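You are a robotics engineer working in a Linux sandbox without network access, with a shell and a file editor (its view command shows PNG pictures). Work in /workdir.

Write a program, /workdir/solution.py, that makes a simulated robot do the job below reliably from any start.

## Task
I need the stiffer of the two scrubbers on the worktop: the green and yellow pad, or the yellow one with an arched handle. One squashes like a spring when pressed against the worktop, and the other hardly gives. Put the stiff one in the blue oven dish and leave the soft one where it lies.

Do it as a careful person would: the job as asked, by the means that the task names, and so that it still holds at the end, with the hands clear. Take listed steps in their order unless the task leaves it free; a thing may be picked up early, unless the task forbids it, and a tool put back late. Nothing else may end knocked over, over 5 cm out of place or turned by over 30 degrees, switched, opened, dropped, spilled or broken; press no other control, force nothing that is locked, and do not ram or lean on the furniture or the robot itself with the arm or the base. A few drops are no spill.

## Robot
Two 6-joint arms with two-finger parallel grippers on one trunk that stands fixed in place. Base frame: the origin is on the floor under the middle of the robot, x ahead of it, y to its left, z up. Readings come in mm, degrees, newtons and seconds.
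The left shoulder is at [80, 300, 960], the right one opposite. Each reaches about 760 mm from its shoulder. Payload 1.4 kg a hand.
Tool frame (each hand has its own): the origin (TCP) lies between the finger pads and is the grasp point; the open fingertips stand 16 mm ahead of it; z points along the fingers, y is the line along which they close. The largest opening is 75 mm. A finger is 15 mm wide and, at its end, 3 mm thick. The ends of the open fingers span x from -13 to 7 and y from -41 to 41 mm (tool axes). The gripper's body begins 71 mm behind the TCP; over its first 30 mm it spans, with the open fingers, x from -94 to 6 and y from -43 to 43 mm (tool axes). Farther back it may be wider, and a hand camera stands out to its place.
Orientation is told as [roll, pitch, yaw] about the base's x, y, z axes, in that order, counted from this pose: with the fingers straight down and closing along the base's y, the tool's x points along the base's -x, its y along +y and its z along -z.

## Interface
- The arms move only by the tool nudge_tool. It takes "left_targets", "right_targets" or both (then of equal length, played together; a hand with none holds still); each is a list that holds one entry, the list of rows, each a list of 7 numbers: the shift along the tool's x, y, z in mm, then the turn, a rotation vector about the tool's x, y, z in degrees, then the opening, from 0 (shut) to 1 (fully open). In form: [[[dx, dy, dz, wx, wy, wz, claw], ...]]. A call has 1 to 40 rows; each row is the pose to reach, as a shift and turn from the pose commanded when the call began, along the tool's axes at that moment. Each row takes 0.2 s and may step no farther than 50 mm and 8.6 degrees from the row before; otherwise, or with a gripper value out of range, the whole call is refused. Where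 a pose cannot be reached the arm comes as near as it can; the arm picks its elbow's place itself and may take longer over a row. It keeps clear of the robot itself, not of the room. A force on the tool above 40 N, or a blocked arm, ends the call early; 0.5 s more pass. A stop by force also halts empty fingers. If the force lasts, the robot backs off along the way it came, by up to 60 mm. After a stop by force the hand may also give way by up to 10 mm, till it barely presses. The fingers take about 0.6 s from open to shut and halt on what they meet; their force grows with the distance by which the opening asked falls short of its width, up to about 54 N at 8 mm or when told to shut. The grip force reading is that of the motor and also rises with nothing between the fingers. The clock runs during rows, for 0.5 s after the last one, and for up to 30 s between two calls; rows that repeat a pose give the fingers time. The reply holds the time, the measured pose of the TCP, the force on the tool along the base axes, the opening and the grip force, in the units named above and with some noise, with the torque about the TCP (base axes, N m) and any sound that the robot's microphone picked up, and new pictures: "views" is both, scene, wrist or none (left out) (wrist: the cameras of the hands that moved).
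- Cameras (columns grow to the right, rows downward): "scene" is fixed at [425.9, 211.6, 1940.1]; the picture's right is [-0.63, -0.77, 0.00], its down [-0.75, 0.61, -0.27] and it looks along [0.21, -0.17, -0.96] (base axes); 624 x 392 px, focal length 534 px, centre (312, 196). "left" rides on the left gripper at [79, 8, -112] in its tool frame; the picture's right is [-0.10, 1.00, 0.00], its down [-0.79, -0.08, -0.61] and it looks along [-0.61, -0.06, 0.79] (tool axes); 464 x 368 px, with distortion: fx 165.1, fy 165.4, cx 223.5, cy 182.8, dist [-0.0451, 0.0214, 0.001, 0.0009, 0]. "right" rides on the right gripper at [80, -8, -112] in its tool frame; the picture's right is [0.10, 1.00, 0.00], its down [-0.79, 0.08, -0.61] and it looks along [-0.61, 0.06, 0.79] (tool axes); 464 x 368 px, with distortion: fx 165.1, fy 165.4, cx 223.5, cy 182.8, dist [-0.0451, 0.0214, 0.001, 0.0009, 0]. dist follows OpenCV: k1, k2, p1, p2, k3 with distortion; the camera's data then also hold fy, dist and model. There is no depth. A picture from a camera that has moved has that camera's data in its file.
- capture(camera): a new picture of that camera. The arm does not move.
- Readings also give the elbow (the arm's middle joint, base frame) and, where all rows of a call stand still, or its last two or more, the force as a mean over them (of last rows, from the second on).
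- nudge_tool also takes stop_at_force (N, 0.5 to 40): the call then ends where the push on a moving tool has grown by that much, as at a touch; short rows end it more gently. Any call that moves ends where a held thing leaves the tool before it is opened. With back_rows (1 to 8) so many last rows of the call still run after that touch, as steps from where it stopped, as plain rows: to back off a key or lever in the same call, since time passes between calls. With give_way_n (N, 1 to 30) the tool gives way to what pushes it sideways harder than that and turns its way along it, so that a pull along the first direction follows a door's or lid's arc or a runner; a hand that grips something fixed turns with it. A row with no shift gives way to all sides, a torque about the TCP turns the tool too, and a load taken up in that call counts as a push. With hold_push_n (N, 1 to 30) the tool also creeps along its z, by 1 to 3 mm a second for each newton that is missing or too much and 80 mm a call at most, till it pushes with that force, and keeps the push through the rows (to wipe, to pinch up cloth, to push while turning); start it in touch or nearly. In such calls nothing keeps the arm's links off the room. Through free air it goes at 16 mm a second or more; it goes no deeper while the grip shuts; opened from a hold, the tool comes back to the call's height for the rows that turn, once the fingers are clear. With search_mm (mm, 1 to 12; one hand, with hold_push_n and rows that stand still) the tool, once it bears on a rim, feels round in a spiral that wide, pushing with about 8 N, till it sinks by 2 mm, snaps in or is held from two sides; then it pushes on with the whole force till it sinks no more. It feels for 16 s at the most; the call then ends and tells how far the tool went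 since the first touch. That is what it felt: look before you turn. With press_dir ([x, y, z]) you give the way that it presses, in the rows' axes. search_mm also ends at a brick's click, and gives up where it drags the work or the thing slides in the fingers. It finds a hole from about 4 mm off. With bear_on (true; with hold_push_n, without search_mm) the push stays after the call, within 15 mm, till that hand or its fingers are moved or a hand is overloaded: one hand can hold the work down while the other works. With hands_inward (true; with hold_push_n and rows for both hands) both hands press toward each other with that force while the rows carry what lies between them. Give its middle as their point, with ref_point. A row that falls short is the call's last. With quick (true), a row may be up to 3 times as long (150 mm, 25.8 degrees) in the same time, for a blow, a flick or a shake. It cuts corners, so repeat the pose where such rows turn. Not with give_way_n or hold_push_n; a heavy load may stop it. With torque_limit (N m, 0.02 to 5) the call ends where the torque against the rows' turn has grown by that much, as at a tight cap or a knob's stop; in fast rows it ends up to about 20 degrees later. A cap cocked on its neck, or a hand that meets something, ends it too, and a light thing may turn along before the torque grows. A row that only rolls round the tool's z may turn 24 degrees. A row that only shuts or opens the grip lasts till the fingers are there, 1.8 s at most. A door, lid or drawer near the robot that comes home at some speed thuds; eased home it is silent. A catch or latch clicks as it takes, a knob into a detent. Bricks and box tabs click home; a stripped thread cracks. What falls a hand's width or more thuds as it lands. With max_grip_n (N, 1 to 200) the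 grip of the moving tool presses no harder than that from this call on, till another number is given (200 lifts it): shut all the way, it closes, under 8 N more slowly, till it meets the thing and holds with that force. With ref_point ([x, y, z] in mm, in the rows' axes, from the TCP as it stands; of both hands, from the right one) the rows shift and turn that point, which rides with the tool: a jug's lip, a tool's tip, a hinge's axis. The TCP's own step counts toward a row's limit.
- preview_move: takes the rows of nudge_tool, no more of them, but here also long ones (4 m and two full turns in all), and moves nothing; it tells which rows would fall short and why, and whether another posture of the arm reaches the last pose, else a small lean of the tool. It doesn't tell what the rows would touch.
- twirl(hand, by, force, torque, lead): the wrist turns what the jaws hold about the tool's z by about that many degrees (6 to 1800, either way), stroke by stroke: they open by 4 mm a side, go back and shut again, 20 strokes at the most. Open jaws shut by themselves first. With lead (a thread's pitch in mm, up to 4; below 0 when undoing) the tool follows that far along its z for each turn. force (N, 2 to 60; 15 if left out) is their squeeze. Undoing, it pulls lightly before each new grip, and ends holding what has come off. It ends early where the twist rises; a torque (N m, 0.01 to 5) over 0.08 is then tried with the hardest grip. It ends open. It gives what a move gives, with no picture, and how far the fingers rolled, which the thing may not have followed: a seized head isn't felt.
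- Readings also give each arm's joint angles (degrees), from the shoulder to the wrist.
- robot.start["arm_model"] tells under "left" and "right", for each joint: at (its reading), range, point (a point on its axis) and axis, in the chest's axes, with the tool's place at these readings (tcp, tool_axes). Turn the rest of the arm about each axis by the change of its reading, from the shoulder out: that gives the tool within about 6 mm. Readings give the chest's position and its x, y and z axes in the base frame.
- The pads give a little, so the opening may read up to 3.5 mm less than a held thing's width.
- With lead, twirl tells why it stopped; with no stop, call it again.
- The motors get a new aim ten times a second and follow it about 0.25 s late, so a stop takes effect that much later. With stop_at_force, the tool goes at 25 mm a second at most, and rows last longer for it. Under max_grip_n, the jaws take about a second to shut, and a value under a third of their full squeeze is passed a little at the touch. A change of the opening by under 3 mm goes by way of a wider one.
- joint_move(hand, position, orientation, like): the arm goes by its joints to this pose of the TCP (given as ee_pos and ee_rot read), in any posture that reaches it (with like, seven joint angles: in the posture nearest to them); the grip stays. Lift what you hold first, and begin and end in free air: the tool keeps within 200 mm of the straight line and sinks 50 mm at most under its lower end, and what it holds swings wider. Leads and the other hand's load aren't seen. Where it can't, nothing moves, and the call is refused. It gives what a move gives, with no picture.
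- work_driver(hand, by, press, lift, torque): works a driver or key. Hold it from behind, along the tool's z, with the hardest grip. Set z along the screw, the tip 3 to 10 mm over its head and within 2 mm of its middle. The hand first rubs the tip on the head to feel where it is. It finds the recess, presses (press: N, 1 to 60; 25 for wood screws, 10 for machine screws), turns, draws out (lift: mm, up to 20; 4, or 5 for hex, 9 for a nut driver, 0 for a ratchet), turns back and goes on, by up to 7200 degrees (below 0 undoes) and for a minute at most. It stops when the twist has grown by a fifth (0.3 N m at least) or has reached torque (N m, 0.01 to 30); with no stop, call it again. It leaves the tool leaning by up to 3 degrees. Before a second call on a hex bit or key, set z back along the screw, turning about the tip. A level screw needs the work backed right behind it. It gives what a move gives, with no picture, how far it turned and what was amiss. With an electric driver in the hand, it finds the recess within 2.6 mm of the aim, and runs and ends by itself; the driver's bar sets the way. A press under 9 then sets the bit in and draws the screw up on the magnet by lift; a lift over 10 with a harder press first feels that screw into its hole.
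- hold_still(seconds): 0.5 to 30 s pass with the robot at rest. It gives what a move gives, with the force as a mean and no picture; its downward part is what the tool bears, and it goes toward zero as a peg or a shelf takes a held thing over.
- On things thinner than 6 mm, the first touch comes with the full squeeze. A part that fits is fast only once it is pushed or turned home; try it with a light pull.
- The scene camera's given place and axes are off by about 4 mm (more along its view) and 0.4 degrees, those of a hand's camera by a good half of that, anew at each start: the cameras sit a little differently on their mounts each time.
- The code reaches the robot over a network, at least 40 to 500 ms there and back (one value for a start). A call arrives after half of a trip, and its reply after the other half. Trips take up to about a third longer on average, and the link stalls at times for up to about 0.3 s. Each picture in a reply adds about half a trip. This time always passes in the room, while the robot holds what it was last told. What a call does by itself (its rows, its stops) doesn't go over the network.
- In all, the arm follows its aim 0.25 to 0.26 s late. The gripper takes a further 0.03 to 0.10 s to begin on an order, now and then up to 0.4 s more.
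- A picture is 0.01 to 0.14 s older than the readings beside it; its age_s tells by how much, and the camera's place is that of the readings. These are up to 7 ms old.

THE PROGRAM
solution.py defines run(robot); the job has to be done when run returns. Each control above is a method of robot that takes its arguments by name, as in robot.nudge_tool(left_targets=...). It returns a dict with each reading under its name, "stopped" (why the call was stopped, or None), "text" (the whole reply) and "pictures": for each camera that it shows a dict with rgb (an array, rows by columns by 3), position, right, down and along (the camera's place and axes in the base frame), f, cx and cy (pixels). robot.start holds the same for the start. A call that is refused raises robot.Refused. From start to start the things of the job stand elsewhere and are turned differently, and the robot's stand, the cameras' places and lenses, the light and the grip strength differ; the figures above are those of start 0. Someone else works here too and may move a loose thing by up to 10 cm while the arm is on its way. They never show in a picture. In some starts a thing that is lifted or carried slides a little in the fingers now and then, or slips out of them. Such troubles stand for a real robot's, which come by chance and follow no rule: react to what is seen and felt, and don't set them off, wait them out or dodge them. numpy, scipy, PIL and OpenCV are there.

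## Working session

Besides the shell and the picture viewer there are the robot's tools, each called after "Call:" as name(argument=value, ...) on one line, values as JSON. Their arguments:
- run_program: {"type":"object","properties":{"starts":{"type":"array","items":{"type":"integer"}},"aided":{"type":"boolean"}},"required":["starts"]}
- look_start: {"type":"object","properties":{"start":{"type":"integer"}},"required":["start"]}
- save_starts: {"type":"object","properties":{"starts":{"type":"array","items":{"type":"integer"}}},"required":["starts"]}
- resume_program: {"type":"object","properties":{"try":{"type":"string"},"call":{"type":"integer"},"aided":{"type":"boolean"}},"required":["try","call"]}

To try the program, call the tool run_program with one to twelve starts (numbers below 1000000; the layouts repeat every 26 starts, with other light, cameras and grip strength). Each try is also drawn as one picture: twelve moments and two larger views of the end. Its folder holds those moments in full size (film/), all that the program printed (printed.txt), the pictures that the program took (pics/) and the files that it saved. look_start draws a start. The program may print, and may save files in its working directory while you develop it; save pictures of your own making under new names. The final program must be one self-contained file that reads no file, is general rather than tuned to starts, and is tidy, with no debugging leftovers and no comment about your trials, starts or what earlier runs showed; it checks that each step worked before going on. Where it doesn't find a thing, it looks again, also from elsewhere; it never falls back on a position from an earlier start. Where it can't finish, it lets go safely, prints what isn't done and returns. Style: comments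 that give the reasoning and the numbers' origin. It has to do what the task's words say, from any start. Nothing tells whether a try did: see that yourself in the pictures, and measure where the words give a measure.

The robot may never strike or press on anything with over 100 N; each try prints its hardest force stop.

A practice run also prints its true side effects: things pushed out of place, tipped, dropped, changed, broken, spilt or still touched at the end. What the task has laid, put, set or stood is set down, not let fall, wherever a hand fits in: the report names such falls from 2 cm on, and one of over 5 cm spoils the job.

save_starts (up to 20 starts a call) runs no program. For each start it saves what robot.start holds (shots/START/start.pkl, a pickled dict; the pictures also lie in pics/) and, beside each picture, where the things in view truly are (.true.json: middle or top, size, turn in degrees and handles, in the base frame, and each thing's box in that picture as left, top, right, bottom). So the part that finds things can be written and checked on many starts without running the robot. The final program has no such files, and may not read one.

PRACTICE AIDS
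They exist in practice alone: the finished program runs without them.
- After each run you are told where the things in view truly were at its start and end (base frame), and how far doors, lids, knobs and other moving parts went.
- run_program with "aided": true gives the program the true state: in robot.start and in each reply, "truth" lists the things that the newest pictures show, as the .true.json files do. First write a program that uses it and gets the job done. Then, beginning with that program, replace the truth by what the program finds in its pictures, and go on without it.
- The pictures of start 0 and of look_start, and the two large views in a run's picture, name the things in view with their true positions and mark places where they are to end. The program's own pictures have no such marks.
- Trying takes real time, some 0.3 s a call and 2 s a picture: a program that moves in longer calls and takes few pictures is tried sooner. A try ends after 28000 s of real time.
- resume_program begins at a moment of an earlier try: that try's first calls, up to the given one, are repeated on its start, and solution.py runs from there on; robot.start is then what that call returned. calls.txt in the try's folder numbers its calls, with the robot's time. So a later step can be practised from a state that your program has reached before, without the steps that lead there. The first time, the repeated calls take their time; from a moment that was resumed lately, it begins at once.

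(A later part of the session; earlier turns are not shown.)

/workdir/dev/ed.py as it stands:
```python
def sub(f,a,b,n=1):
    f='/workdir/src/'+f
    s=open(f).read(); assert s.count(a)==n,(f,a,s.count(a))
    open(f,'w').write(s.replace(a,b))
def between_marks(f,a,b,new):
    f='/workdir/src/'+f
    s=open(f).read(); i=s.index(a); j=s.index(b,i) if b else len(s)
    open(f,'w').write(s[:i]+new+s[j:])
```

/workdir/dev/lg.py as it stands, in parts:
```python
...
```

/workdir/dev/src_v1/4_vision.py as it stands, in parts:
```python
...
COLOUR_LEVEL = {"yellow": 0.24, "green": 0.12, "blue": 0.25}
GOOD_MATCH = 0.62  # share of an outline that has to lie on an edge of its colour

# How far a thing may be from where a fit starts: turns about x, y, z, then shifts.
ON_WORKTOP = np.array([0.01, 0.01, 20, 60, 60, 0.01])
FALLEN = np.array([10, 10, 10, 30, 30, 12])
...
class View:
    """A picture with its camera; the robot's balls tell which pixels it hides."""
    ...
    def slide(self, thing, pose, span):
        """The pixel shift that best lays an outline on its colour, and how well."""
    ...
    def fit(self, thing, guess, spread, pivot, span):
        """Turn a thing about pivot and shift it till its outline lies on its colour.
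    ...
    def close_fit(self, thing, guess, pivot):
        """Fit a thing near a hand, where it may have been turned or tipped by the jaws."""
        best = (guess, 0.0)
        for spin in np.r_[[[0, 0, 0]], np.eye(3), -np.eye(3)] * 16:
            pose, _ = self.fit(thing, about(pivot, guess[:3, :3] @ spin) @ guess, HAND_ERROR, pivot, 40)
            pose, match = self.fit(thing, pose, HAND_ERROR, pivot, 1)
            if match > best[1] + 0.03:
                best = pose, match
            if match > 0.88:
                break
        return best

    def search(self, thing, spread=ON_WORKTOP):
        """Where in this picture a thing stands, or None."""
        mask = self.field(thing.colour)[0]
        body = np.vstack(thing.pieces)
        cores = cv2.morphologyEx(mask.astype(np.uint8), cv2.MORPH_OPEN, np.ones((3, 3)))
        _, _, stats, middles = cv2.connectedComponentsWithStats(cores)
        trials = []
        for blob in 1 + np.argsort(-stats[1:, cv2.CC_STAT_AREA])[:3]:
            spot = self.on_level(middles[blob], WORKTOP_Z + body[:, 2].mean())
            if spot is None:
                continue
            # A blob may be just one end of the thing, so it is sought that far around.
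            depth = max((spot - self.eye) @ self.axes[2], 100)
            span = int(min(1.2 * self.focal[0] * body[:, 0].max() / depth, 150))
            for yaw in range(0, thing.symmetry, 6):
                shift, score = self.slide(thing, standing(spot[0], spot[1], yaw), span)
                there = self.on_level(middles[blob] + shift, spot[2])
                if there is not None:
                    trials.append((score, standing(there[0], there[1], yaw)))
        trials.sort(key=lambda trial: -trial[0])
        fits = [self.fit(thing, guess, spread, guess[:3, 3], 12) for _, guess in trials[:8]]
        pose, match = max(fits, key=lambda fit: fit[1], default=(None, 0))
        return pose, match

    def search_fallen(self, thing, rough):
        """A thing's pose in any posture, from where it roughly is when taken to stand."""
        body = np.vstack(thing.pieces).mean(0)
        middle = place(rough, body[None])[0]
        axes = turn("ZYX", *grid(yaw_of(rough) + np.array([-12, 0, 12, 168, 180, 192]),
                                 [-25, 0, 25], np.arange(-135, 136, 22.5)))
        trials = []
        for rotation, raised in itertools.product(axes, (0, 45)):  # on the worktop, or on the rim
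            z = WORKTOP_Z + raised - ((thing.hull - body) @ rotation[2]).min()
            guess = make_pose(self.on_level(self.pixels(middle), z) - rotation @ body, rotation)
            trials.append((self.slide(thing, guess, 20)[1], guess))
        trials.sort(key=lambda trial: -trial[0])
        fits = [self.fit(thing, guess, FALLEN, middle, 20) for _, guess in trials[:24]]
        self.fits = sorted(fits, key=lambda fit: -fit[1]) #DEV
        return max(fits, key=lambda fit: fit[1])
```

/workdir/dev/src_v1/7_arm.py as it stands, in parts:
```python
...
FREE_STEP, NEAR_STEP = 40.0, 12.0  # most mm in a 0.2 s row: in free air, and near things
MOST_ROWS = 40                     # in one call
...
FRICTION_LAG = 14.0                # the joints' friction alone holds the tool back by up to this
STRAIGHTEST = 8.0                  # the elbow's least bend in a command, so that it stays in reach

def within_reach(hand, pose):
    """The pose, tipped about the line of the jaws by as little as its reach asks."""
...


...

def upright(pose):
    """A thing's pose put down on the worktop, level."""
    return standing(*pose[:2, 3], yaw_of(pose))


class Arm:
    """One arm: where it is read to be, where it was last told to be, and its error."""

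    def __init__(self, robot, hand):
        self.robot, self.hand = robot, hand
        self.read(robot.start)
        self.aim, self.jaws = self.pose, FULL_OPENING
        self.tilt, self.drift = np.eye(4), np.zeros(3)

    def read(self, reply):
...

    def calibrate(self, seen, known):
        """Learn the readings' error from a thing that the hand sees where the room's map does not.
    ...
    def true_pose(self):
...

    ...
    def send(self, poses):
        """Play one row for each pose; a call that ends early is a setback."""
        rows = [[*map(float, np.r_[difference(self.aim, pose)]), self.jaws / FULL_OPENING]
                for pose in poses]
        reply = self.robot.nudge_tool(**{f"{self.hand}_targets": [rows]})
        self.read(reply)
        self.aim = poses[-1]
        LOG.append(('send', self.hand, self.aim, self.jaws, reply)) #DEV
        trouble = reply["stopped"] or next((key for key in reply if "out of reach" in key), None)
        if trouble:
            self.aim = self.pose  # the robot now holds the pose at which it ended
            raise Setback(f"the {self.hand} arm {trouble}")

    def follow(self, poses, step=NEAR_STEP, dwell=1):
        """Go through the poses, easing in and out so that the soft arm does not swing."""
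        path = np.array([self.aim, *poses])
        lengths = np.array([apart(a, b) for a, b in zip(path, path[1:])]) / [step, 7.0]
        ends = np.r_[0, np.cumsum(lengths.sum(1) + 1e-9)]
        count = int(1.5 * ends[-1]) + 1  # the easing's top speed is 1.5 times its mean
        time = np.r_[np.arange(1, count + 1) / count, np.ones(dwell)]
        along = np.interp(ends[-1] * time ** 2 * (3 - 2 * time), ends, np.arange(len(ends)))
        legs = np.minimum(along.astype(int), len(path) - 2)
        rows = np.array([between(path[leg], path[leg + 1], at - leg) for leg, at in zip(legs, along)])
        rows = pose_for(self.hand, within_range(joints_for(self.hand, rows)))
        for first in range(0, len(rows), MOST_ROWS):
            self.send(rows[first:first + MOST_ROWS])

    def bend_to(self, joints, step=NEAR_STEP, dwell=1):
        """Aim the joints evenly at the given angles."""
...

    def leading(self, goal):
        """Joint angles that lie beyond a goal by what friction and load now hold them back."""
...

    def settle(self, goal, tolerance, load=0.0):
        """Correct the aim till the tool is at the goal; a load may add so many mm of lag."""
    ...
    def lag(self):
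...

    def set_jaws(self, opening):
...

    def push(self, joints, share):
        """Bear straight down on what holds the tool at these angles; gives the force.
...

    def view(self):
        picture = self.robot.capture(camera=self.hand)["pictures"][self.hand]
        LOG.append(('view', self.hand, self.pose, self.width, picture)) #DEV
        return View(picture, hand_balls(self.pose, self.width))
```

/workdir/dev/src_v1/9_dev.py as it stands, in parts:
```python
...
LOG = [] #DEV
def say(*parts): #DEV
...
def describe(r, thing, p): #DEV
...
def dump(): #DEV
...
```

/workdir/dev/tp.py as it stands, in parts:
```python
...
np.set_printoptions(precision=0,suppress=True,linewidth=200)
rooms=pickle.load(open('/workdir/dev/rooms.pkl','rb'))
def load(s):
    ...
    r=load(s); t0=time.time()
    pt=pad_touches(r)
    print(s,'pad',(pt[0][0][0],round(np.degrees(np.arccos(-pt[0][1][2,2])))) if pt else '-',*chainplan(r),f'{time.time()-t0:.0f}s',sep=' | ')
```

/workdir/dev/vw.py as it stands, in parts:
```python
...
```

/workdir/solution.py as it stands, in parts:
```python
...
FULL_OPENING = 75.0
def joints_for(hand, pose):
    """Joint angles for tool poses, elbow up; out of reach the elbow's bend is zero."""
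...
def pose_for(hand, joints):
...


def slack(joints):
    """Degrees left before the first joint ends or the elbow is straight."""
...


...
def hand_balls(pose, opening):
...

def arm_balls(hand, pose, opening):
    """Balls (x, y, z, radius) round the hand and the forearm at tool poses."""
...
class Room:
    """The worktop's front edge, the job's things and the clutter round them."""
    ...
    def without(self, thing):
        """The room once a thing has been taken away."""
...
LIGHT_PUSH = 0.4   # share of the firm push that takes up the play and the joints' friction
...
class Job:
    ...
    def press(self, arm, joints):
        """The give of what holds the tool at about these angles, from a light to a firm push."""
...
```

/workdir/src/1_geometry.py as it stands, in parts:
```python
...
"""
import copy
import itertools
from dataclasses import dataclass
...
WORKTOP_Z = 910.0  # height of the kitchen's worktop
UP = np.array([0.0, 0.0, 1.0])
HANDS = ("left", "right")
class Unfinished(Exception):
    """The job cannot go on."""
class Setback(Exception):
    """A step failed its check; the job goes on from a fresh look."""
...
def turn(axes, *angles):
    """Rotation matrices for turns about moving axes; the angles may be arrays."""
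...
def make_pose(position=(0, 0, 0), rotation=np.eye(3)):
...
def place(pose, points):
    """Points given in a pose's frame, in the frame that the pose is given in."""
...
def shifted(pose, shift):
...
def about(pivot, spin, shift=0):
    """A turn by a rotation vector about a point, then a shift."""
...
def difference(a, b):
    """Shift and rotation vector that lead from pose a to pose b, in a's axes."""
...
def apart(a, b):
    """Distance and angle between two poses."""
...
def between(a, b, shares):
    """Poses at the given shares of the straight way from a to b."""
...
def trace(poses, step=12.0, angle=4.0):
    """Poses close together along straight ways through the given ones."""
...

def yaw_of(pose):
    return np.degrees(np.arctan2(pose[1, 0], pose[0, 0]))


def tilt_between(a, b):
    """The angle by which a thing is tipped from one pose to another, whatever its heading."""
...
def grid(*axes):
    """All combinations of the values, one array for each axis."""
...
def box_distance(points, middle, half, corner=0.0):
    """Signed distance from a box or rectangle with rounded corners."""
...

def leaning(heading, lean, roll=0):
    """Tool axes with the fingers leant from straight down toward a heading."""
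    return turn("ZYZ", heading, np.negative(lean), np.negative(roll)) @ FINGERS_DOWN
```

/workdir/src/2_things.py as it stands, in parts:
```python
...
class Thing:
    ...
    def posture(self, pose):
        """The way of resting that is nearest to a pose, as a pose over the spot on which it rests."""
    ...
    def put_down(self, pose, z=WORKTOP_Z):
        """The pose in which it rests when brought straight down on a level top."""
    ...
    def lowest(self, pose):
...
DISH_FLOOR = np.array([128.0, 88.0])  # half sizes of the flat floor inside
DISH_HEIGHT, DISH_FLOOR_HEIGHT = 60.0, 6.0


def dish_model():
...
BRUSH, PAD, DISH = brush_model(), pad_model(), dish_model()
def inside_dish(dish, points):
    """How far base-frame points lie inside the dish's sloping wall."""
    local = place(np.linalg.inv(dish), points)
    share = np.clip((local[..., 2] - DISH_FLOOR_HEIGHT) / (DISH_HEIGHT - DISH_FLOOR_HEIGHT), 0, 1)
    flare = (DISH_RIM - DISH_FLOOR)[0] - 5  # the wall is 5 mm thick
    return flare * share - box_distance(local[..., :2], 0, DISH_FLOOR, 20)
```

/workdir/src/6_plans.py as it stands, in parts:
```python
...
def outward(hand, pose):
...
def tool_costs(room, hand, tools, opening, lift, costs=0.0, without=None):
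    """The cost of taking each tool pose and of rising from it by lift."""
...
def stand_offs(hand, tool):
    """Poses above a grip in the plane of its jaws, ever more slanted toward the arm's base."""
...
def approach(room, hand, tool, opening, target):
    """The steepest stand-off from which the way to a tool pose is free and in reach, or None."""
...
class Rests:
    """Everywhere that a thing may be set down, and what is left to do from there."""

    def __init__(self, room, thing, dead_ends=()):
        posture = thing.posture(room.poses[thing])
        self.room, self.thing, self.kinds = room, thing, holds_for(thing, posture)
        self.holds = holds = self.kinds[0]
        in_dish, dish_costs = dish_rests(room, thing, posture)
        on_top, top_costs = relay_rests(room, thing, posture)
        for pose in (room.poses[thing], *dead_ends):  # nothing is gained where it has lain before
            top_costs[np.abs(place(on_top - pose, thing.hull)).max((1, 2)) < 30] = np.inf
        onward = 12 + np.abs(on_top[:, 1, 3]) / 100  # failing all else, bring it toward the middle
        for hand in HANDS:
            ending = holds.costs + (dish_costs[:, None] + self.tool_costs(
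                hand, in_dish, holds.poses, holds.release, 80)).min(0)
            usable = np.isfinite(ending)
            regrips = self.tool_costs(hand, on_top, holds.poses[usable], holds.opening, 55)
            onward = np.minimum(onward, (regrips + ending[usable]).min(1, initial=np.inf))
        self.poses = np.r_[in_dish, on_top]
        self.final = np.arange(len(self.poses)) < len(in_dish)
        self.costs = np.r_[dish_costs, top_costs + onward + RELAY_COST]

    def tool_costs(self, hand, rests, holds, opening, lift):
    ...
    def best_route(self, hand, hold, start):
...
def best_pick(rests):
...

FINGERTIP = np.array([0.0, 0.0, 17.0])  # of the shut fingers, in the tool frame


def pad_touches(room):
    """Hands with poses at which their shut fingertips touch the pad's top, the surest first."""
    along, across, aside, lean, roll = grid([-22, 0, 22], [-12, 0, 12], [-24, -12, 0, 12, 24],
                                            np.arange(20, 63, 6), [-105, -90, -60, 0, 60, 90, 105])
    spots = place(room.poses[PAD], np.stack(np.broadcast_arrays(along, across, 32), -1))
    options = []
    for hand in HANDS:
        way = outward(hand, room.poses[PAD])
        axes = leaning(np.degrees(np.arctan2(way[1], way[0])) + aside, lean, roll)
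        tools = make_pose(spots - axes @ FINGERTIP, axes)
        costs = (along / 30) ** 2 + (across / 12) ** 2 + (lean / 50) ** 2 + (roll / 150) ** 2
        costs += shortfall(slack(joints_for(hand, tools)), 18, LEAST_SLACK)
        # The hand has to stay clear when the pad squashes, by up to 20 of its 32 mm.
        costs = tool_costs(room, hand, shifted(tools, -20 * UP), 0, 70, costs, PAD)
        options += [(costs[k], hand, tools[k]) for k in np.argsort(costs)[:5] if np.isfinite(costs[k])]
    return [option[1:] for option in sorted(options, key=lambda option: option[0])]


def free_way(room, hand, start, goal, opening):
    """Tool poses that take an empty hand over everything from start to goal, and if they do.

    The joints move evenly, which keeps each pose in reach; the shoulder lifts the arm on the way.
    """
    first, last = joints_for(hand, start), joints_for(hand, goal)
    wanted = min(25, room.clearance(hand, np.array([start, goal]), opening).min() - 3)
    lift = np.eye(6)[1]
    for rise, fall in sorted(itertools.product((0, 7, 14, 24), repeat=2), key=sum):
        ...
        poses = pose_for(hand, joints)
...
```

```bash
cd /workdir && python3 - <<'E'
import sys; sys.path.insert(0,'/workdir/dev')
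from ed import *
sub('1_geometry.py','import copy\n','import contextlib\nimport copy\n')

f='4_vision.py'
sub(f,'''GOOD_MATCH = 0.62  # share of an outline that has to lie on an edge of its colour
''','''GOOD_MATCH = 0.62  # share of an outline that has to lie on an edge of its colour
FULL_MATCH = 0.86  # nearly all of it: a brush that has fallen over fits its upright outline less well
''')
sub(f,'''            if match > 0.88:''','''            if match > FULL_MATCH:''')
sub(f,'''"""Where in this picture a thing stands, or None."""''','''"""The pose in which a thing best seems to stand on the worktop, or None, and its match."""''')
sub(f,'''        pose, match = max(fits, key=lambda fit: fit[1], default=(None, 0))
        return pose, match
''','''        return max(fits, key=lambda fit: fit[1], default=(None, 0))
''')
between_marks(f,'    def search_fallen',None,'''    def search_fallen(self, thing, rough):
        """Poses that a thing may have fallen into, the likeliest first, from a rough upright one.

        There are several, as one picture from above tells little of tilt and height.
        """
        body = np.vstack(thing.pieces).mean(0)
        middle = place(rough, body[None])[0]
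        axes = turn("ZYX", *grid(yaw_of(rough) + np.array([-12, 0, 12, 168, 180, 192]),
                                 [-25, 0, 25], np.arange(-132, 133, 22)))
        trials = []
        for rotation, raised in itertools.product(axes, (0, 45)):  # on the worktop, or on the rim
            z = WORKTOP_Z + raised - ((thing.hull - body) @ rotation[2]).min()
            there = self.eye + (middle - self.eye) * (z - self.eye[2]) / (middle[2] - self.eye[2])
            guess = make_pose(there - rotation @ body, rotation)
            trials.append((self.slide(thing, guess, 20)[1], guess))
        trials.sort(key=lambda trial: -trial[0])
        fits = [self.fit(thing, guess, FALLEN, middle, 20) for _, guess in trials[:24]]
        return [pose for pose, match in sorted(fits, key=lambda fit: -fit[1]) if match > GOOD_MATCH]


''')

f='6_plans.py'
sub(f,'''def free_way(''','''def viewpoint(room, point):
    """The hand and tool pose from which its camera best looks down on a point, or None."""
    back, height, lean = grid([0, 45, 90, 135], [100, 140], [15, 30, 45])
    options = []
    for hand in HANDS:
        way = outward(hand, make_pose(point))
        tools = make_pose(point + np.outer(height, UP) - np.outer(back, way), leaning(heading(way), lean))
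        costs = tool_costs(room, hand, tools, FULL_OPENING, 0, (back + height + 2 * lean) / 100)
        options.append((costs.min(), hand, tools[costs.argmin()]))
    cost, hand, tool = min(options, key=lambda option: option[0])
    return (hand, tool) if np.isfinite(cost) else None


def free_way(''')
sub(f,'''        way = outward(hand, room.poses[PAD])
        axes = leaning(np.degrees(np.arctan2(way[1], way[0])) + aside, lean, roll)
''','''        axes = leaning(heading(outward(hand, room.poses[PAD])) + aside, lean, roll)
''')
sub('1_geometry.py','''def yaw_of(pose):
    return np.degrees(np.arctan2(pose[1, 0], pose[0, 0]))
''','''def heading(way):
    return np.degrees(np.arctan2(way[1], way[0]))


def yaw_of(pose):
    return heading(pose[:3, 0])
''')
sub('1_geometry.py','''def leaning(heading, lean, roll=0):
    """Tool axes with the fingers leant from straight down toward a heading."""
    return turn("ZYZ", heading,''','''def leaning(toward, lean, roll=0):
    """Tool axes with the fingers leant from straight down toward a heading."""
    return turn("ZYZ", toward,''')

f='7_arm.py'
between_marks(f,'def upright','class Arm','')
sub(f,'''STRAIGHTEST = 8.0 ''','''LIGHT_PUSH = 0.4                   # share of the firm push that takes up the play and the friction
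MOVED = 30.0                       # scene camera and hand disagree by less than this about a place
STRAIGHTEST = 8.0 ''')
sub(f,'''        reply = self.robot.nudge_tool(**{f"{self.hand}_targets": [rows]})
''','''        try:
            reply = self.robot.nudge_tool(**{f"{self.hand}_targets": [rows]})
        except self.robot.Refused as refusal:
            raise Setback(f"the {self.hand} arm refused a move: {refusal}") from refusal
''')
sub(f,'''        for first in range(0, len(rows), MOST_ROWS):''','''        rows = trace([self.aim, *rows], 48, 8.3)[1:]  # a row may step 50 mm and 8.6 degrees
        for first in range(0, len(rows), MOST_ROWS):''')
sub(f,'''    def view(self):''','''    def press(self, joints):
        """The give of what holds the tool at about these angles, from a light to a firm push."""
        light = self.push(joints, LIGHT_PUSH)
        joints, height = self.joints, self.pose[2, 3]
        firm = self.push(joints, 1)
        give = (height - self.pose[2, 3]) / max(firm - light, 0.5)
        say('press', light, firm, height - self.pose[2, 3], give) #DEV
        self.bend_to(joints, 2 * NEAR_STEP)
        return give

    def lower(self, goal):
        """Bring a held thing down till it is borne; gives how far over the goal that is."""
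        self.follow([between(goal, self.pose, 0.25), goal])
        joints = joints_for(self.hand, goal)
        for _ in range(4):
            self.push(joints, 0.6)
            if self.lag() > 1.5 * FRICTION_LAG:
                break
            joints = self.joints
        say('lowered', self.pose[:3, 3] - goal[:3, 3], self.lag()) #DEV
        return self.pose[2, 3] - goal[2, 3]

    def view(self):''')
sub(f,'''        return View(picture, hand_balls(self.pose, self.width))
''','''        return View(picture, hand_balls(self.pose, self.width))

    def sight(self, thing, guess):
        """Where the hand's camera sees a thing, in the frame of the readings."""
        pose, match = self.view().close_fit(thing, guess, self.pose[:3, 3])
        LOG.append(('fit', thing.name, guess, pose, match)) #DEV
        say('sight', thing.name, match, pose, *difference(guess, pose)) #DEV
        top = np.array([[0, 0, thing.hull[:, 2].max()]])
        if match < GOOD_MATCH or np.linalg.norm(place(pose - guess, top)) > MOVED:
            raise Setback(f"the {thing.name} is not where it was")
        return pose
''')
E
cat > src/8_job.py <<'E'
# ---------------------------------------------------------------- holding

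MOST_ROLL = 9.0  # a thing that the jaws have tipped farther is let stand again


class Grasp:
    """One hand's dealings with one thing, from closing in to letting go."""

    def __init__(self, arm, thing, pick):
        self.arm, self.thing, self.pick = arm, thing, pick
        self.hold = pick.hold  # the tool in the thing's frame, as last seen

    def thing_pose(self):
        return self.arm.true_pose() @ np.linalg.inv(self.hold)

    def reading_for(self, pose):
        """The tool's reading at which the held thing has this pose."""
        return self.arm.reading_for(pose @ self.hold)

    def holding(self):
        least, most = self.pick.kind.widths
        return self.arm.jaws == 0 and least <= self.arm.width <= most

    def check(self):
        """Make sure that the thing is in the jaws, and see how it sits there, as it may slide."""
        if not self.holding():
            raise Setback(f"the {self.thing.name} is not in the jaws")
        seen = self.arm.sight(self.thing, self.arm.pose @ np.linalg.inv(self.hold))
        self.hold = np.linalg.inv(seen) @ self.arm.pose
        return seen

    def close(self, mapped):
        """Close in on the thing under the hand's camera, and shut the jaws."""
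        arm, thing, pick, pose = self.arm, self.thing, self.pick, mapped
        grip, stand_off = np.linalg.inv(mapped) @ [pick.grip, pick.stand_off]
        for share, tolerance in ((0.4, 6), (1, 3)):
            pose = arm.sight(thing, pose)
            arm.calibrate(pose, mapped)
            goal = within_reach(arm.hand, pose @ between(stand_off, grip, share))
            arm.follow([goal])
            arm.settle(goal, tolerance)
        for _ in range(3):
            # Off the middle, one finger would meet the thing first and push it over.
            pose = arm.sight(thing, pose)
            arm.settle(within_reach(arm.hand, pose @ grip), 3)
            say('before shut', *difference(pose @ grip, arm.pose)) #DEV
            arm.set_jaws(0)
            tipped = tilt_between(self.check(), pose)
            say('shut', arm.width, tipped) #DEV
            if tipped < MOST_ROLL or thing.posture(mapped)[2, 2] < 0.5:
                return
            arm.set_jaws(pick.kind.opening)
            self.hold = grip = pick.hold
            pose = arm.pose @ np.linalg.inv(grip)
        raise Setback(f"the {thing.name} rolls in the jaws")

    def carry(self, route):
        """Lift the thing and bring it over the route's end."""
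        arm = self.arm
        lifted = self.reading_for(route.over_start)
        arm.follow([lifted])
        arm.settle(lifted, 7, load=20)
        self.check()
        forced_drop(self, route) #DEV
        arm.follow([pose_for(arm.hand, arm.leading(self.reading_for(route.over_rest)))], 2 * NEAR_STEP)
        self.check()

    def set_down(self, rest):
        """Lower the thing onto its place; if something higher bears it, rise again and say no."""
        over = self.arm.aim
        if self.arm.lower(self.reading_for(rest)) < 20:  # the dish's rim would be 54 mm higher
            return True
        self.arm.follow([over])
        self.check()
        return False

    def let_go(self, room):
        """Open the jaws and draw back in their plane."""
        arm = self.arm
        with contextlib.suppress(Setback):
            arm.bend_to(arm.joints)  # wound-up joints would make the hand jump as it lets go
        room.poses[self.thing] = self.thing.put_down(self.thing_pose())
        arm.set_jaws(max(arm.jaws, self.pick.kind.release))
        back = approach(room.without(self.thing), arm.hand, arm.pose, arm.jaws, None)
        arm.follow([stand_offs(arm.hand, arm.pose)[-1] if back is None else back])


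# ---------------------------------------------------------------- the job

# Over the floor in front of the worktop, where the arms hide nothing from the scene camera;
# and higher, turned inward, for a look from elsewhere.
PARKED = {hand: make_pose([300, 340 * side, 1060], leaning(0, 25))
          for hand, side in zip(HANDS, (1, -1))}
LOOKOUT = {hand: make_pose([360, 220 * side, 1150], leaning(-15 * side, 5))
           for hand, side in zip(HANDS, (1, -1))}
SOFT_GIVE = 1.0   # mm a newton; arm and grip alone give up to 0.7, a sponge 1.5 or more
MOST_ROUNDS = 14  # each begins with a fresh look; four are needed where the arms relay


class Job:
    def __init__(self, robot):
        self.robot = robot
        self.arms = {hand: Arm(robot, hand) for hand in HANDS}
        self.room = None
        self.gives = {}     # how far each scrubber sank when pressed
        self.stiff = None   # which of them is the stiffer, once that is known
        self.pad_tries = 0
        self.former = []    # poses from which the stiff one has been taken

    # ---- empty hands

    def travel(self, arm, goal, opening):
        arm.set_jaws(opening)
        way, free = free_way(self.room, arm.hand, arm.pose, goal, opening)
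        if not free:
            raise Setback(f"the {arm.hand} arm finds no free way")
        arm.follow(way, FREE_STEP)

    def park(self):
        for hand, arm in self.arms.items():
            if self.room is None:  # the hands start in front of the worktop: back and up is free
                arm.follow([PARKED[hand]], FREE_STEP)
            elif apart(arm.pose, PARKED[hand])[0] > 25:
                arm.follow(free_way(self.room, hand, arm.pose, PARKED[hand], arm.jaws)[0], FREE_STEP)

    # ---- looking

    def scene(self):
        picture = self.robot.capture(camera="scene")["pictures"]["scene"]
        LOG.append(('scene', {h: (a.pose, a.width) for h, a in self.arms.items()}, picture)) #DEV
        return View(picture, np.vstack([arm_balls(hand, arm.pose, arm.width)
                                        for hand, arm in self.arms.items()]))

    def survey(self):
        """Map the worktop with both arms out of the way; the hands look at what is in doubt."""
        self.park()
        view = self.scene()
        poses, doubts = {}, {}
        for thing in (DISH, PAD, BRUSH):
            pose, match = view.search(thing)
            pose, match = forced_miss(self, thing, pose, match) #DEV
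            say('survey', thing.name, match, pose) #DEV
            guesses = [pose] if match > GOOD_MATCH else []
            if thing is BRUSH and pose is not None and (match < FULL_MATCH or on_wall(poses[DISH], pose)):
                guesses = doubts[thing] = view.search_fallen(thing, pose)
            if not guesses:
                guesses = doubts[thing] = self.look_around(thing)
            if guesses:
                poses[thing] = guesses[0]
            elif thing in (DISH, self.stiff or BRUSH):
                raise Setback(f"the {thing.name} is not to be seen")
        self.room = Room(view, poses)
        for thing in doubts.keys() & poses.keys():
            pose = self.look_closely(thing, doubts[thing])
            # The hand tells tilt and height; the scene camera is the better judge of the rest.
            placed, match = view.fit(thing, pose, ON_WORKTOP, pose[:3, 3], 20)
            say('settled', thing.name, match, placed, euler(placed)) #DEV
            self.room.poses[thing] = placed if match > GOOD_MATCH else pose

    def look_around(self, thing):
        """Seek a thing that the scene camera misses with each hand's camera, from high up."""
        for hand, arm in self.arms.items():
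            arm.follow([LOOKOUT[hand]], FREE_STEP)
            pose, match = arm.view().search(thing, FALLEN)
            say('around', thing.name, match, pose) #DEV
            arm.follow([PARKED[hand]], FREE_STEP)
            if match > GOOD_MATCH:
                return [thing.put_down(pose)]
        return []

    def look_closely(self, thing, guesses):
        """Which of several poses a thing has, as a hand's camera sees it from well above."""
        middle = place(guesses[0], thing.hull).mean(0)
        found = viewpoint(self.room, middle)
        if found is None:
            return guesses[0]
        arm = self.arms[found[0]]
        self.travel(arm, found[1], FULL_OPENING)
        view, error = arm.view(), arm.true_pose() @ np.linalg.inv(arm.pose)
        self.park()
        fits = [view.fit(thing, np.linalg.inv(error) @ guess, FALLEN, middle, 50) for guess in guesses]
        pose, match = view.close_fit(thing, max(fits, key=lambda fit: fit[1])[0], middle)
        LOG.append(('fit', thing.name, guesses, pose, match)) #DEV
        pose = error @ pose if match > GOOD_MATCH else guesses[0]
        say('closely', thing.name, match, pose, euler(pose), thing.lowest(pose)) #DEV
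        # Within the hand's own error of lying flat, it does lie flat.
        flat = thing.put_down(pose)
        return flat if tilt_between(pose, flat) < 11 and thing.lowest(pose) < WORKTOP_Z + 32 else pose

    def others_moved(self, thing):
        """Look whether the dish or the other scrubber has been moved, and map it anew if so."""
        view, moved = self.scene(), False
        for other, pose in self.room.without(thing).poses.items():
            found, match = view.fit(other, pose, ON_WORKTOP, pose[:3, 3], 70)
            say('others', other.name, match, *apart(pose, found)) #DEV
            if match > GOOD_MATCH and np.abs(place(found - pose, other.hull)).max() > 10:
                self.room.poses[other], moved = found, True
        return moved

    # ---- pressing

    def press_pad(self, hand, touch):
        """Press the pad with shut fingertips, which leaves it where it lies."""
        arm, mapped = self.arms[hand], self.room.poses[PAD]
        back = 45 * (UP - 0.3 * outward(hand, touch))
        self.travel(arm, shifted(touch, back), 0)
        touch = within_reach(hand, arm.sight(PAD, mapped) @ np.linalg.inv(mapped) @ touch)
        try:
            arm.follow([shifted(touch, 0.2 * back), touch])
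            self.gives[PAD] = arm.press(joints_for(hand, touch))
            if self.gives[PAD] < SOFT_GIVE:  # sticking joints can hide a give: make sure
                self.gives[PAD] = max(self.gives[PAD], arm.press(arm.joints))
            print(f"The pad gives {self.gives[PAD]:.2f} mm a newton.")
        finally:
            arm.follow([shifted(touch, back)])

    def press_brush(self, arm):
        """Press the brush by its handle, and decide which scrubber is the stiffer."""
        gives = []
        while len(gives) < 3 and min(gives, default=np.inf) > SOFT_GIVE / 2:
            gives.append(arm.press(arm.joints))  # the first press also beds the grip in
        self.gives[BRUSH] = min(gives)
        self.stiff = BRUSH if min(gives) < self.gives.get(PAD, SOFT_GIVE) else PAD
        self.stiff = forced_stiff(self.stiff) #DEV
        print(f"The brush gives {min(gives):.2f} mm a newton: the {self.stiff.name} is the stiffer.")

    # ---- carrying

    def deliver(self, grasp, rests):
        """Take a held thing to the best place for it, and set it down there."""
        thing, moved = grasp.thing, self.others_moved(grasp.thing)
        for _ in range(4):
            if moved:
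                rests = Rests(self.room, thing, self.former)
            route = rests.best_route(grasp.arm.hand, grasp.hold, grasp.thing_pose())
            if route is None:
                break
            say('route', route.over_start, route.over_rest, route.rest, route.final) #DEV
            grasp.carry(route)
            moved = self.others_moved(thing)
            if not moved and grasp.set_down(route.rest):
                return
        raise Setback(f"there is no way to set the {thing.name} down")

    def fetch(self, thing):
        """Grip a scrubber and, if it is the stiff one, bring it toward the dish."""
        mapped = self.room.poses[thing]
        rests = Rests(self.room, thing, self.former)
        pick = best_pick(rests)
        if pick is None:
            raise Unfinished(f"no hand can get a grip on the {thing.name}")
        say('pick', describe(self.room, thing, pick)) #DEV
        arm = self.arms[pick.hand]
        self.travel(arm, pick.stand_off, pick.kind.opening)
        grasp = Grasp(arm, thing, pick)
        try:
            grasp.close(mapped)
            if self.stiff is None:
                self.press_brush(arm)
                grasp.check()
            if self.stiff is thing:
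                self.deliver(grasp, rests)
                self.former.append(mapped)
        except Setback:
            if grasp.holding():  # never let it fall
                arm.lower(grasp.reading_for(thing.put_down(grasp.thing_pose())))
            raise
        finally:
            grasp.let_go(self.room)

    # ---- the whole

    def in_dish(self, thing):
        """Whether a thing is within the dish's wall and down on its floor."""
        pose = self.room.poses[thing]
        return (inside_dish(self.room.poses[DISH], place(pose, thing.hull)).min() > -WALL_DOUBT
                and thing.lowest(pose) < WORKTOP_Z + DISH_HEIGHT / 2)

    def step(self):
        """Take the next step that a fresh look calls for; tells whether the job is done."""
        self.survey()
        if self.stiff is not None and self.in_dish(self.stiff):
            return True
        if not self.gives and self.pad_tries < 2 and (touch := pad_touch(self.room)):
            self.pad_tries += 1
            self.press_pad(*touch)
        else:
            self.fetch(self.stiff or BRUSH)
        return False

    def do(self):
        for _ in range(MOST_ROUNDS):
            try:
                if self.step():
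                    return
            except Setback as setback:
                print(f"Looking again: {setback}.")
                say('SETBACK', setback) #DEV
        raise Unfinished("too many steps failed")


def run(robot):
    job = Job(robot)
    try:
        job.do()
        print(f"Done: the {job.stiff.name} is in the dish.")
    except Unfinished as trouble:
        with contextlib.suppress(Setback):
            job.park()
        print(f"Not done: the stiffer scrubber is not in the dish, as {trouble}.")
    finally: #DEV
        dump() #DEV
E
python3 - <<'E'
import sys; sys.path.insert(0,'/workdir/dev')
from ed import *
sub('2_things.py','''    return flare * share - box_distance(local[..., :2], 0, DISH_FLOOR, 20)
''','''    return flare * share - box_distance(local[..., :2], 0, DISH_FLOOR, 20)


def on_wall(dish, pose):
    """Whether the brush, in this pose, would reach through the dish's wall."""
    depths = inside_dish(dish, place(pose, BRUSH.hull))
    return depths.min() < -WALL_DOUBT and depths.max() > -3
''')
sub('2_things.py','''DISH_HEIGHT, DISH_FLOOR_HEIGHT = 60.0, 6.0
''','''DISH_HEIGHT, DISH_FLOOR_HEIGHT = 60.0, 6.0
WALL_DOUBT = 10.0  # a thing that touches the wall may seem to reach this far through it
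''')
f='6_plans.py'
between_marks(f,'def pad_touches','    along, across, aside','''def pad_touch(room):
    """The hand and pose at which shut fingertips best touch the pad's top, or None."""
    if PAD not in room.poses:
        return None
''')
sub(f,'''        options += [(costs[k], hand, tools[k]) for k in np.argsort(costs)[:5] if np.isfinite(costs[k])]
    return [option[1:] for option in sorted(options, key=lambda option: option[0])]
''','''        options.append((costs.min(), hand, tools[costs.argmin()]))
    return cheapest(options)
''')
sub(f,'''    cost, hand, tool = min(options, key=lambda option: option[0])
    return (hand, tool) if np.isfinite(cost) else None
''','''    return cheapest(options)
''')
sub(f,'''FINGERTIP =''','''def cheapest(options):
    """The hand and tool pose of the option with the least cost, or None if none can be done."""
    cost, hand, tool = min(options, key=lambda option: option[0])
    say('cheapest', cost) #DEV
    return (hand, tool) if np.isfinite(cost) else None


FINGERTIP =''')
sub(f,'def __init__(self, room, thing, dead_ends=()):','def __init__(self, room, thing, former):')
sub(f,'*dead_ends','*former')
E
cat >> src/9_dev.py <<'E'

def euler(p): #DEV
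    return Rotation.from_matrix(p[:3, :3]).as_euler('ZYX', degrees=True)[1:] #DEV
E
cat > src/9_force.py <<'E'
FORCE = {} #DEV
def forced_miss(job, thing, pose, match): #DEV
    return (None, 0) if thing.name in FORCE.get('miss', ()) else (pose, match) #DEV
def forced_stiff(stiff): #DEV
    return PAD if FORCE.get('pad') else stiff #DEV
def forced_drop(grasp, route): #DEV
    mode = FORCE.get('drop') #DEV
    if not mode or FORCE.get('dropped') or (mode == 'rim' and not route.final): return #DEV
    FORCE['dropped'] = True; arm = grasp.arm #DEV
    rng = np.random.default_rng(int(abs(route.over_start[1, 3]) * 1000)) #DEV
    if mode == 'rim': #DEV
        way = trace([route.over_start, route.over_rest], 3) #DEV
        depth = np.array([inside_dish(FORCE['job'].room.poses[DISH], p[None, :3, 3])[0] for p in way]) #DEV
        pose = way[np.argmax(depth > rng.uniform(-35, 35))] #DEV
    else: #DEV
        pose = between(route.over_start, route.over_rest, rng.uniform(0, .25)) #DEV
        opts = [pose @ about(np.array([0, 0, 73.]), [s * 48, 0, 0]) for s in (1, -1)] #DEV
        pose = max(opts, key=lambda p: slack(joints_for(arm.hand, p @ grasp.hold))) #DEV
    arm.follow([pose_for(arm.hand, arm.leading(grasp.reading_for(pose)))], dwell=2) #DEV
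    arm.set_jaws(FULL_OPENING) #DEV
    raise Setback('FORCED DROP') #DEV
_init = Job.__init__ #DEV
def _new(self, robot): _init(self, robot); FORCE['job'] = self #DEV
Job.__init__ = _new #DEV
E
cat > dev/build.sh <<'E'
#!/bin/sh
# build.sh final | build.sh ["extra python line"]
cd /workdir
if [ "$1" = final ]; then cat src/[1-8]*.py | grep -v '#DEV' > solution.py; else cat src/[1-9]*.py > solution.py; echo "$1" >> solution.py; fi
python3 -c "import ast;ast.parse(open('/workdir/solution.py').read())" && wc -l solution.py
E
sed -i 's/pt=pad_touches(r)/pt=pad_touch(r)/; s/(pt\[0\]\[0\]\[0\],round(np.degrees(np.arccos(-pt\[0\]\[1\]\[2,2\]))))/(pt[0][0],round(np.degrees(np.arccos(-pt[1][2,2]))),LOG[-1][1][9:])/' dev/tp.py
dev/build.sh "FORCE['drop']='rim'"; python3 -m pyflakes solution.py 2>&1 | head; python3 dev/tp.py 3 4 | cut -c1-150
```

```text
1469 solution.py
python3.13: No module named pyflakes
3 | pad | ('l', 62, '4.82') | r c6.5 s-24 t64 b-20 w-14>[620.  80.  15.] | l c0.8 s-24 t45 b-10 w0>dish[-20.   0. -36.] | 8s
4 | pad | ('r', 62, '9.66') | r c5.9 s6 t-58 b-10 w0>[620. -80. 150.] | l c2.1 s28 t-58 b0 w0>dish[40. 12. 36.] | 4s
```

Call:
run_program(starts=[2,5,7,9,16,19])

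```text
start 2: the program ran to its end; ended at 107 s after 51 calls; force stops 0; side effects: none; picture: runs/012_start2/film.png
truly, at the start (base frame, mm): scrubbing brush middle [617.0, -31.0, 952.0], turned 141.0 degrees; baking dish top [635.0, 285.0, 916.0], turned -77.0 degrees; oven dish middle [635.0, 285.0, 940.0], turned -77.0 degrees; pantry cupboard left door middle [544.0, -239.0, 483.0], turned to 0.0 degrees (shut 0.0, open 100.0)
truly, at the end (base frame, mm): scrubbing brush middle [613.0, 326.0, 958.0], turned 140.0 degrees; baking dish top [635.0, 285.0, 916.0], turned -77.0 degrees; oven dish middle [635.0, 285.0, 940.0], turned -77.0 degrees
truly, parts that move: pantry cupboard left door turns from 0 (shut) to 100 (open) degrees: 0 at the start, 0 to 0 on the way, 0 at the end; blender rotor turns from 0 (shut) to 360 (open) degrees: 0 at the start, 0 to 0 on the way, 0 at the end
The brush gives 0.48 mm a newton: the brush is the stiffer.
Looking again: FORCED DROP.
Done: the brush is in the dish.

start 5: the program ran to its end; ended at 186 s after 91 calls; force stops 0; side effects: none; picture: runs/012_start5/film.png
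truly, at the start (base frame, mm): scrubbing brush middle [565.0, -376.0, 952.0], turned 146.0 degrees; baking dish top [571.0, 117.0, 916.0], turned -84.0 degrees; oven dish middle [571.0, 117.0, 940.0], turned -84.0 degrees
truly, at the end (base frame, mm): scrubbing brush middle [573.0, 129.0, 958.0], turned -46.0 degrees; baking dish top [571.0, 117.0, 916.0], turned -84.0 degrees; oven dish middle [571.0, 117.0, 940.0], turned -84.0 degrees
truly, parts that move: blender rotor turns from 0 (shut) to 360 (open) degrees: 0 at the start, 0 to 0 on the way, 0 at the end; front right burner knob turns from 0 (shut) to 245 (open) degrees: 230 at the start, 230 to 230 on the way, 230 at the end; back right burner knob turns from 0 (shut) to 245 (open) degrees: 0 at the start, 0 to 0 on the way, 0 at the end
The pad gives 2.03 mm a newton.
The brush gives 0.35 mm a newton: the brush is the stiffer.
Looking again: FORCED DROP.
Done: the brush is in the dish.

start 7: the program ran to its end; ended at 598 s after 169 calls; force stops 0; side effects: none; picture: runs/012_start7/film.png
truly, at the start (base frame, mm): scrubbing brush middle [530.0, -308.0, 952.0], turned -94.0 degrees; baking dish top [619.0, 129.0, 916.0], turned 82.0 degrees; oven dish middle [619.0, 129.0, 940.0], turned 82.0 degrees; honey jar middle [800.0, 480.0, 958.0], turned 90.0 degrees
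truly, at the end (base frame, mm): scrubbing brush middle [584.0, 30.0, 993.0], turned -120.0 degrees; baking dish top [619.0, 129.0, 916.0], turned 82.0 degrees; oven dish middle [619.0, 129.0, 940.0], turned 82.0 degrees
truly, parts that move: blender rotor turns from 0 (shut) to 360 (open) degrees: 0 at the start, 0 to 0 on the way, 0 at the end; front right burner knob turns from 0 (shut) to 245 (open) degrees: 230 at the start, 230 to 230 on the way, 230 at the end; back right burner knob turns from 0 (shut) to 245 (open) degrees: 0 at the start, 0 to 0 on the way, 0 at the end
The pad gives 1.68 mm a newton.
The brush gives 0.44 mm a newton: the brush is the stiffer.
Looking again: FORCED DROP.
Looking again: the brush is not where it was.
Looking again: the brush is not where it was.
Looking again: the brush is not where it was.
Looking again: the brush is not where it was.
Looking again: the brush is not where it was.
Looking again: the brush is not where it was.
Looking again: the brush is not where it was.
Looking again: the brush is not where it was.
Looking again: the brush is not where it was.
Looking again: the brush is not where it was.
Looking again: the brush is not where it was.
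Looking again: the brush is not where it was.
Not done: the stiffer scrubber is not in the dish, as too many steps failed.

start 9: the program ran to its end; ended at 548 s after 181 calls; force stops 0; side effects: none; picture: runs/012_start9/film.png
truly, at the start (base frame, mm): scrubbing brush middle [706.0, -375.0, 952.0], turned -169.0 degrees; baking dish top [658.0, 146.0, 916.0], turned 73.0 degrees; oven dish middle [658.0, 146.0, 940.0], turned 73.0 degrees; sponge middle [721.0, -120.0, 926.0]; pantry cupboard left door middle [544.0, -289.0, 483.0], turned to 0.0 degrees (shut 0.0, open 100.0)
truly, at the end (base frame, mm): scrubbing brush middle [651.0, -116.0, 950.0], turned -179.0 degrees; baking dish top [658.0, 146.0, 916.0], turned 73.0 degrees; oven dish middle [658.0, 146.0, 940.0], turned 73.0 degrees
truly, parts that move: pantry cupboard left door turns from 0 (shut) to 100 (open) degrees: 0 at the start, 0 to 0 on the way, 0 at the end; blender rotor turns from 0 (shut) to 360 (open) degrees: 0 at the start, 0 to 0 on the way, 0 at the end; front right burner knob turns from 0 (shut) to 245 (open) degrees: 230 at the start, 230 to 230 on the way, 230 at the end; back right burner knob turns from 0 (shut) to 245 (open) degrees: 0 at the start, 0 to 0 on the way, 0 at the end
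The pad gives 3.00 mm a newton.
The brush gives 0.50 mm a newton: the brush is the stiffer.
Looking again: the right arm stopped in row 10 (right hand): the held thing left the tool; the commanded pose is now the measured one.
Looking again: the brush is not where it was.
Looking again: the right arm stopped in row 13 (right hand): the held thing left the tool; the commanded pose is now the measured one.
Looking again: FORCED DROP.
Looking again: the brush is not where it was.
Looking again: the brush is not where it was.
Looking again: the brush is not where it was.
Looking again: the brush is not where it was.
Looking again: the brush is not where it was.
Looking again: the brush is not where it was.
Looking again: the brush is not where it was.
Not done: the stiffer scrubber is not in the dish, as no hand can get a grip on the brush.

start 16: the program ran to its end; ended at 133 s after 59 calls; force stops 0; side effects: none; picture: runs/012_start16/film.png
truly, at the start (base frame, mm): scrubbing brush middle [579.0, -267.0, 952.0], turned -143.0 degrees; baking dish top [624.0, 102.0, 916.0], turned 110.0 degrees; oven dish middle [624.0, 102.0, 940.0], turned 110.0 degrees; sponge middle [720.0, -183.0, 926.0]; pantry cupboard left door middle [494.0, -239.0, 483.0], turned to 0.0 degrees (shut 0.0, open 100.0); honey jar middle [800.0, 480.0, 958.0], turned 90.0 degrees; blender plug middle [830.0, 247.0, 978.0], turned 0.0 degrees
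truly, at the end (base frame, mm): scrubbing brush middle [666.0, -136.0, 949.0], turned -145.0 degrees; baking dish top [624.0, 102.0, 916.0], turned 110.0 degrees; oven dish middle [624.0, 102.0, 940.0], turned 110.0 degrees
truly, parts that move: pantry cupboard left door turns from 0 (shut) to 100 (open) degrees: 0 at the start, 0 to 0 on the way, 0 at the end; blender rotor turns from 0 (shut) to 360 (open) degrees: 0 at the start, 0 to 0 on the way, 0 at the end; front right burner knob turns from 0 (shut) to 245 (open) degrees: 230 at the start, 230 to 230 on the way, 230 at the end
The pad gives 3.10 mm a newton.
The brush gives 0.35 mm a newton: the brush is the stiffer.
Looking again: the right arm stopped in row 11 (right hand): the held thing left the tool; the commanded pose is now the measured one.
Looking again: FORCED DROP.
Not done: the stiffer scrubber is not in the dish, as no hand can get a grip on the brush.

start 19: the program ran to its end; ended at 122 s after 41 calls; force stops 0; side effects: none; picture: runs/012_start19/film.png
truly, at the start (base frame, mm): scrubbing brush middle [593.0, -336.0, 952.0], turned 118.0 degrees; baking dish top [569.0, 195.0, 916.0], turned 89.0 degrees; oven dish middle [569.0, 195.0, 940.0], turned 89.0 degrees; pantry cupboard right door middle [494.0, -581.0, 483.0], turned to 0.0 degrees (shut 0.0, open 100.0)
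truly, at the end (base frame, mm): scrubbing brush middle [534.0, 146.0, 942.0], turned -147.0 degrees; baking dish top [569.0, 195.0, 916.0], turned 88.0 degrees; oven dish middle [569.0, 195.0, 940.0], turned 88.0 degrees
truly, parts that move: pantry cupboard right door turns from 0 (shut) to 100 (open) degrees: 0 at the start, 0 to 0 on the way, 0 at the end; blender rotor turns from 0 (shut) to 360 (open) degrees: 0 at the start, 0 to 0 on the way, 0 at the end; front right burner knob turns from 0 (shut) to 245 (open) degrees: 230 at the start, 230 to 230 on the way, 230 at the end; back right burner knob turns from 0 (shut) to 245 (open) degrees: 0 at the start, 0 to 0 on the way, 0 at the end
The pad gives 2.68 mm a newton.
The brush gives 0.40 mm a newton: the brush is the stiffer.
Looking again: FORCED DROP.
Done: the brush is in the dish.
```

```bash
cd /workdir && for s in 9 16; do echo == $s; grep -v "survey pad\|survey dish\|others\|cheapest\|^press" runs/012_start$s/say.txt | cut -c1-135 | head -48; done; echo; grep "pick\|SETB\|route" runs/011_start9/say.txt | cut -c1-130
```

```text
== 9
survey brush 0.99 [703.9 -384.3 910.0 -169.2]
sight pad 0.99 [719.7 -115.1 926.2 89.6] [13.8 -3.2 16.2] [-2.0 1.0 -1.3]
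survey brush 0.99 [703.9 -384.3 910.0 -169.2]
pick r c2.6 s28 t-64 b0 w0
sight brush 0.97 [710.8 -381.3 923.4 -169.1] [-7.3 -1.6 13.4] [3.9 2.1 -0.0]
sight brush 0.90 [710.8 -376.4 924.3 -169.2] [-1.0 -4.8 1.3] [0.0 0.0 -0.0]
sight brush 0.91 [710.6 -373.8 922.6 -168.3] [-0.1 -2.7 -1.6] [-0.6 0.1 0.9]
before shut [-0.2 -2.8 -0.1] [1.0 0.2 -0.1]
sight brush 0.82 [711.6 -374.1 922.8 -167.7] [-0.7 -2.9 0.1] [-0.1 0.3 1.5]
shut 25.80 0.56
sight brush 0.80 [711.5 -375.3 923.3 -167.3] [-0.2 -0.4 -0.2] [0.4 0.1 0.5]
route [706.2 -385.0 994.2 -167.3] [609.9 88.0 996.0 -142.4] [629.5 101.8 916.0 -142.4] True
SETBACK the right arm stopped in row 10 (right hand): the held thing left the tool; the commanded pose is now the measured one
survey brush 0.99 [699.7 -384.9 910.0 -168.8]
pick r c2.6 s28 t-64 b0 w0
sight brush 0.94 [754.2 -421.1 927.3 -170.4] [-46.4 46.1 17.3] [2.5 2.1 -1.7]
SETBACK the brush is not where it was
survey brush 0.98 [748.0 -423.9 910.0 -169.6]
pick r c3.0 s28 t-64 b10 w0
sight brush 0.97 [754.5 -420.1 925.7 -169.5] [-7.0 -2.5 15.7] [3.3 2.2 -0.0]
sight brush 0.96 [754.1 -415.2 926.7 -169.6] [-0.6 -4.9 1.3] [-0.1 -0.2 -0.1]
sight brush 0.90 [753.4 -413.5 924.2 -169.3] [0.5 -1.9 -2.3] [-0.0 -0.1 0.3]
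before shut [1.0 -1.9 0.1] [0.2 0.2 0.2]
sight brush 0.90 [755.2 -413.6 923.8 -169.6] [-1.8 -1.8 -0.6] [-0.1 0.4 0.1]
shut 25.70 0.28
route [725.2 -419.2 992.6 -169.6] [609.9 88.0 996.0 -142.4] [629.5 101.8 916.0 -142.4] True
SETBACK the right arm stopped in row 13 (right hand): the held thing left the tool; the commanded pose is now the measured one
survey brush 0.98 [727.3 -423.0 910.0 -170.0]
pick r c2.6 s28 t-64 b0 w0
sight brush 0.96 [733.5 -420.9 924.6 -169.8] [-6.5 -1.0 14.6] [3.8 1.7 0.1]
sight brush 0.97 [733.3 -416.0 925.2 -169.7] [-0.7 -4.8 0.9] [0.3 -0.0 0.1]
sight brush 0.88 [733.8 -412.3 923.2 -168.2] [-1.1 -3.7 -1.7] [-0.8 0.6 1.4]
before shut [0.8 -1.3 -0.8] [1.5 0.9 -0.1]
sight brush 0.81 [734.5 -412.4 922.7 -168.3] [-2.3 -2.8 0.0] [-0.0 0.6 1.4]
shut 25.60 0.72
route [704.9 -417.2 992.7 -168.4] [609.8 88.0 996.0 -142.4] [629.5 101.8 916.0 -142.4] True
sight brush 0.81 [708.0 -408.8 1006.1 -169.9] [0.4 0.8 -0.1] [-0.3 -0.6 -1.7]
SETBACK FORCED DROP
survey brush 0.66 [659.9 -137.8 910.0 -1.6]
closely brush 0.56 [645.2 -148.0 939.8 -0.7] [15.2 -18.7] 918.35
settled brush 0.84 [645.2 -148.0 939.8 -0.7] [15.2 -18.7]
pick r c5.3 s-24 t45 b70 w-12
sight brush 0.63 [638.4 -132.7 914.8 1.8] [-0.1 22.8 -19.8] [9.6 7.1 4.1]
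sight brush 0.56 [663.7 -126.4 928.0 7.3] [18.3 2.2 22.7] [3.9 -9.4 4.4]
SETBACK the brush is not where it was
survey brush 0.67 [660.5 -137.8 910.0 -1.5]
closely brush 0.59 [645.5 -148.1 939.3 -0.2] [15.3 -18.1] 917.87
settled brush 0.84 [645.5 -148.1 939.3 -0.2] [15.3 -18.1]
== 16
survey brush 0.99 [579.6 -262.2 910.0 -142.9]
sight pad 1.00 [719.1 -186.7 915.3 89.8] [-9.4 -1.0 5.3] [-0.0 1.4 -0.3]
survey brush 0.99 [579.6 -262.2 910.0 -142.8]
pick r c3.2 s28 t-64 b10 w0
sight brush 0.84 [576.4 -269.8 907.7 -143.7] [7.1 4.1 -2.3] [-0.4 -2.1 -0.9]
sight brush 0.89 [578.7 -269.6 906.3 -144.1] [-2.1 1.2 -1.3] [1.0 1.1 -0.4]
sight brush 0.88 [582.1 -268.2 906.3 -144.6] [-3.5 0.9 0.0] [1.1 0.9 -0.5]
before shut [2.6 -0.0 -0.5] [-0.9 1.0 0.6]
sight brush 0.77 [583.9 -267.6 905.7 -144.8] [-4.5 1.1 2.1] [1.3 0.9 -0.5]
shut 26.40 0.50
sight brush 0.77 [583.7 -267.4 906.1 -145.1] [0.1 -0.5 0.3] [-0.3 0.0 -0.0]
route [584.1 -260.8 994.8 -145.1] [614.6 54.8 996.0 -117.4] [634.8 67.7 916.0 -117.4] True
SETBACK the right arm stopped in row 11 (right hand): the held thing left the tool; the commanded pose is now the measured one
survey brush 0.99 [573.1 -266.2 910.0 -142.1]
pick r c3.2 s28 t-64 b10 w0
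sight brush 0.84 [569.7 -274.5 908.0 -142.8] [7.7 4.4 -2.0] [-0.1 -1.9 -0.8]
sight brush 0.90 [572.3 -273.7 906.0 -143.3] [-2.6 1.0 -2.0] [0.3 0.8 -0.5]
sight brush 0.88 [575.9 -272.5 906.1 -143.9] [-3.5 1.1 0.2] [1.7 1.0 -0.5]
before shut [1.1 -0.5 -2.2] [-1.2 0.8 1.0]
sight brush 0.77 [576.7 -272.3 905.8 -144.2] [-3.9 1.5 0.7] [1.3 0.7 -0.7]
shut 26.10 0.18
route [576.8 -265.4 994.7 -144.2] [614.6 54.8 996.0 -117.5] [634.8 67.7 916.0 -117.5] True
sight brush 0.80 [573.0 -273.8 986.0 -144.6] [0.7 -0.7 -1.5] [-0.9 -1.7 0.1]
SETBACK FORCED DROP
survey brush 0.62 [681.2 -137.6 910.0 34.7]
closely brush 0.38 [676.4 -151.1 942.7 38.3] [36.6 -11.5] 897.17
settled brush 0.72 [677.6 -150.3 942.7 38.3] [36.6 -11.5]

pick r c4.2 s28 t-58 b-10 w0
route [679.7 -381.0 993.2 -168.5] [604.0 69.2 996.0 -154.4] [623.8 82.7 916.0 -154.4] True
```

```bash
cd /workdir && python3 dev/vw.py 012_start9:2:18
```

```text
(no output)
```

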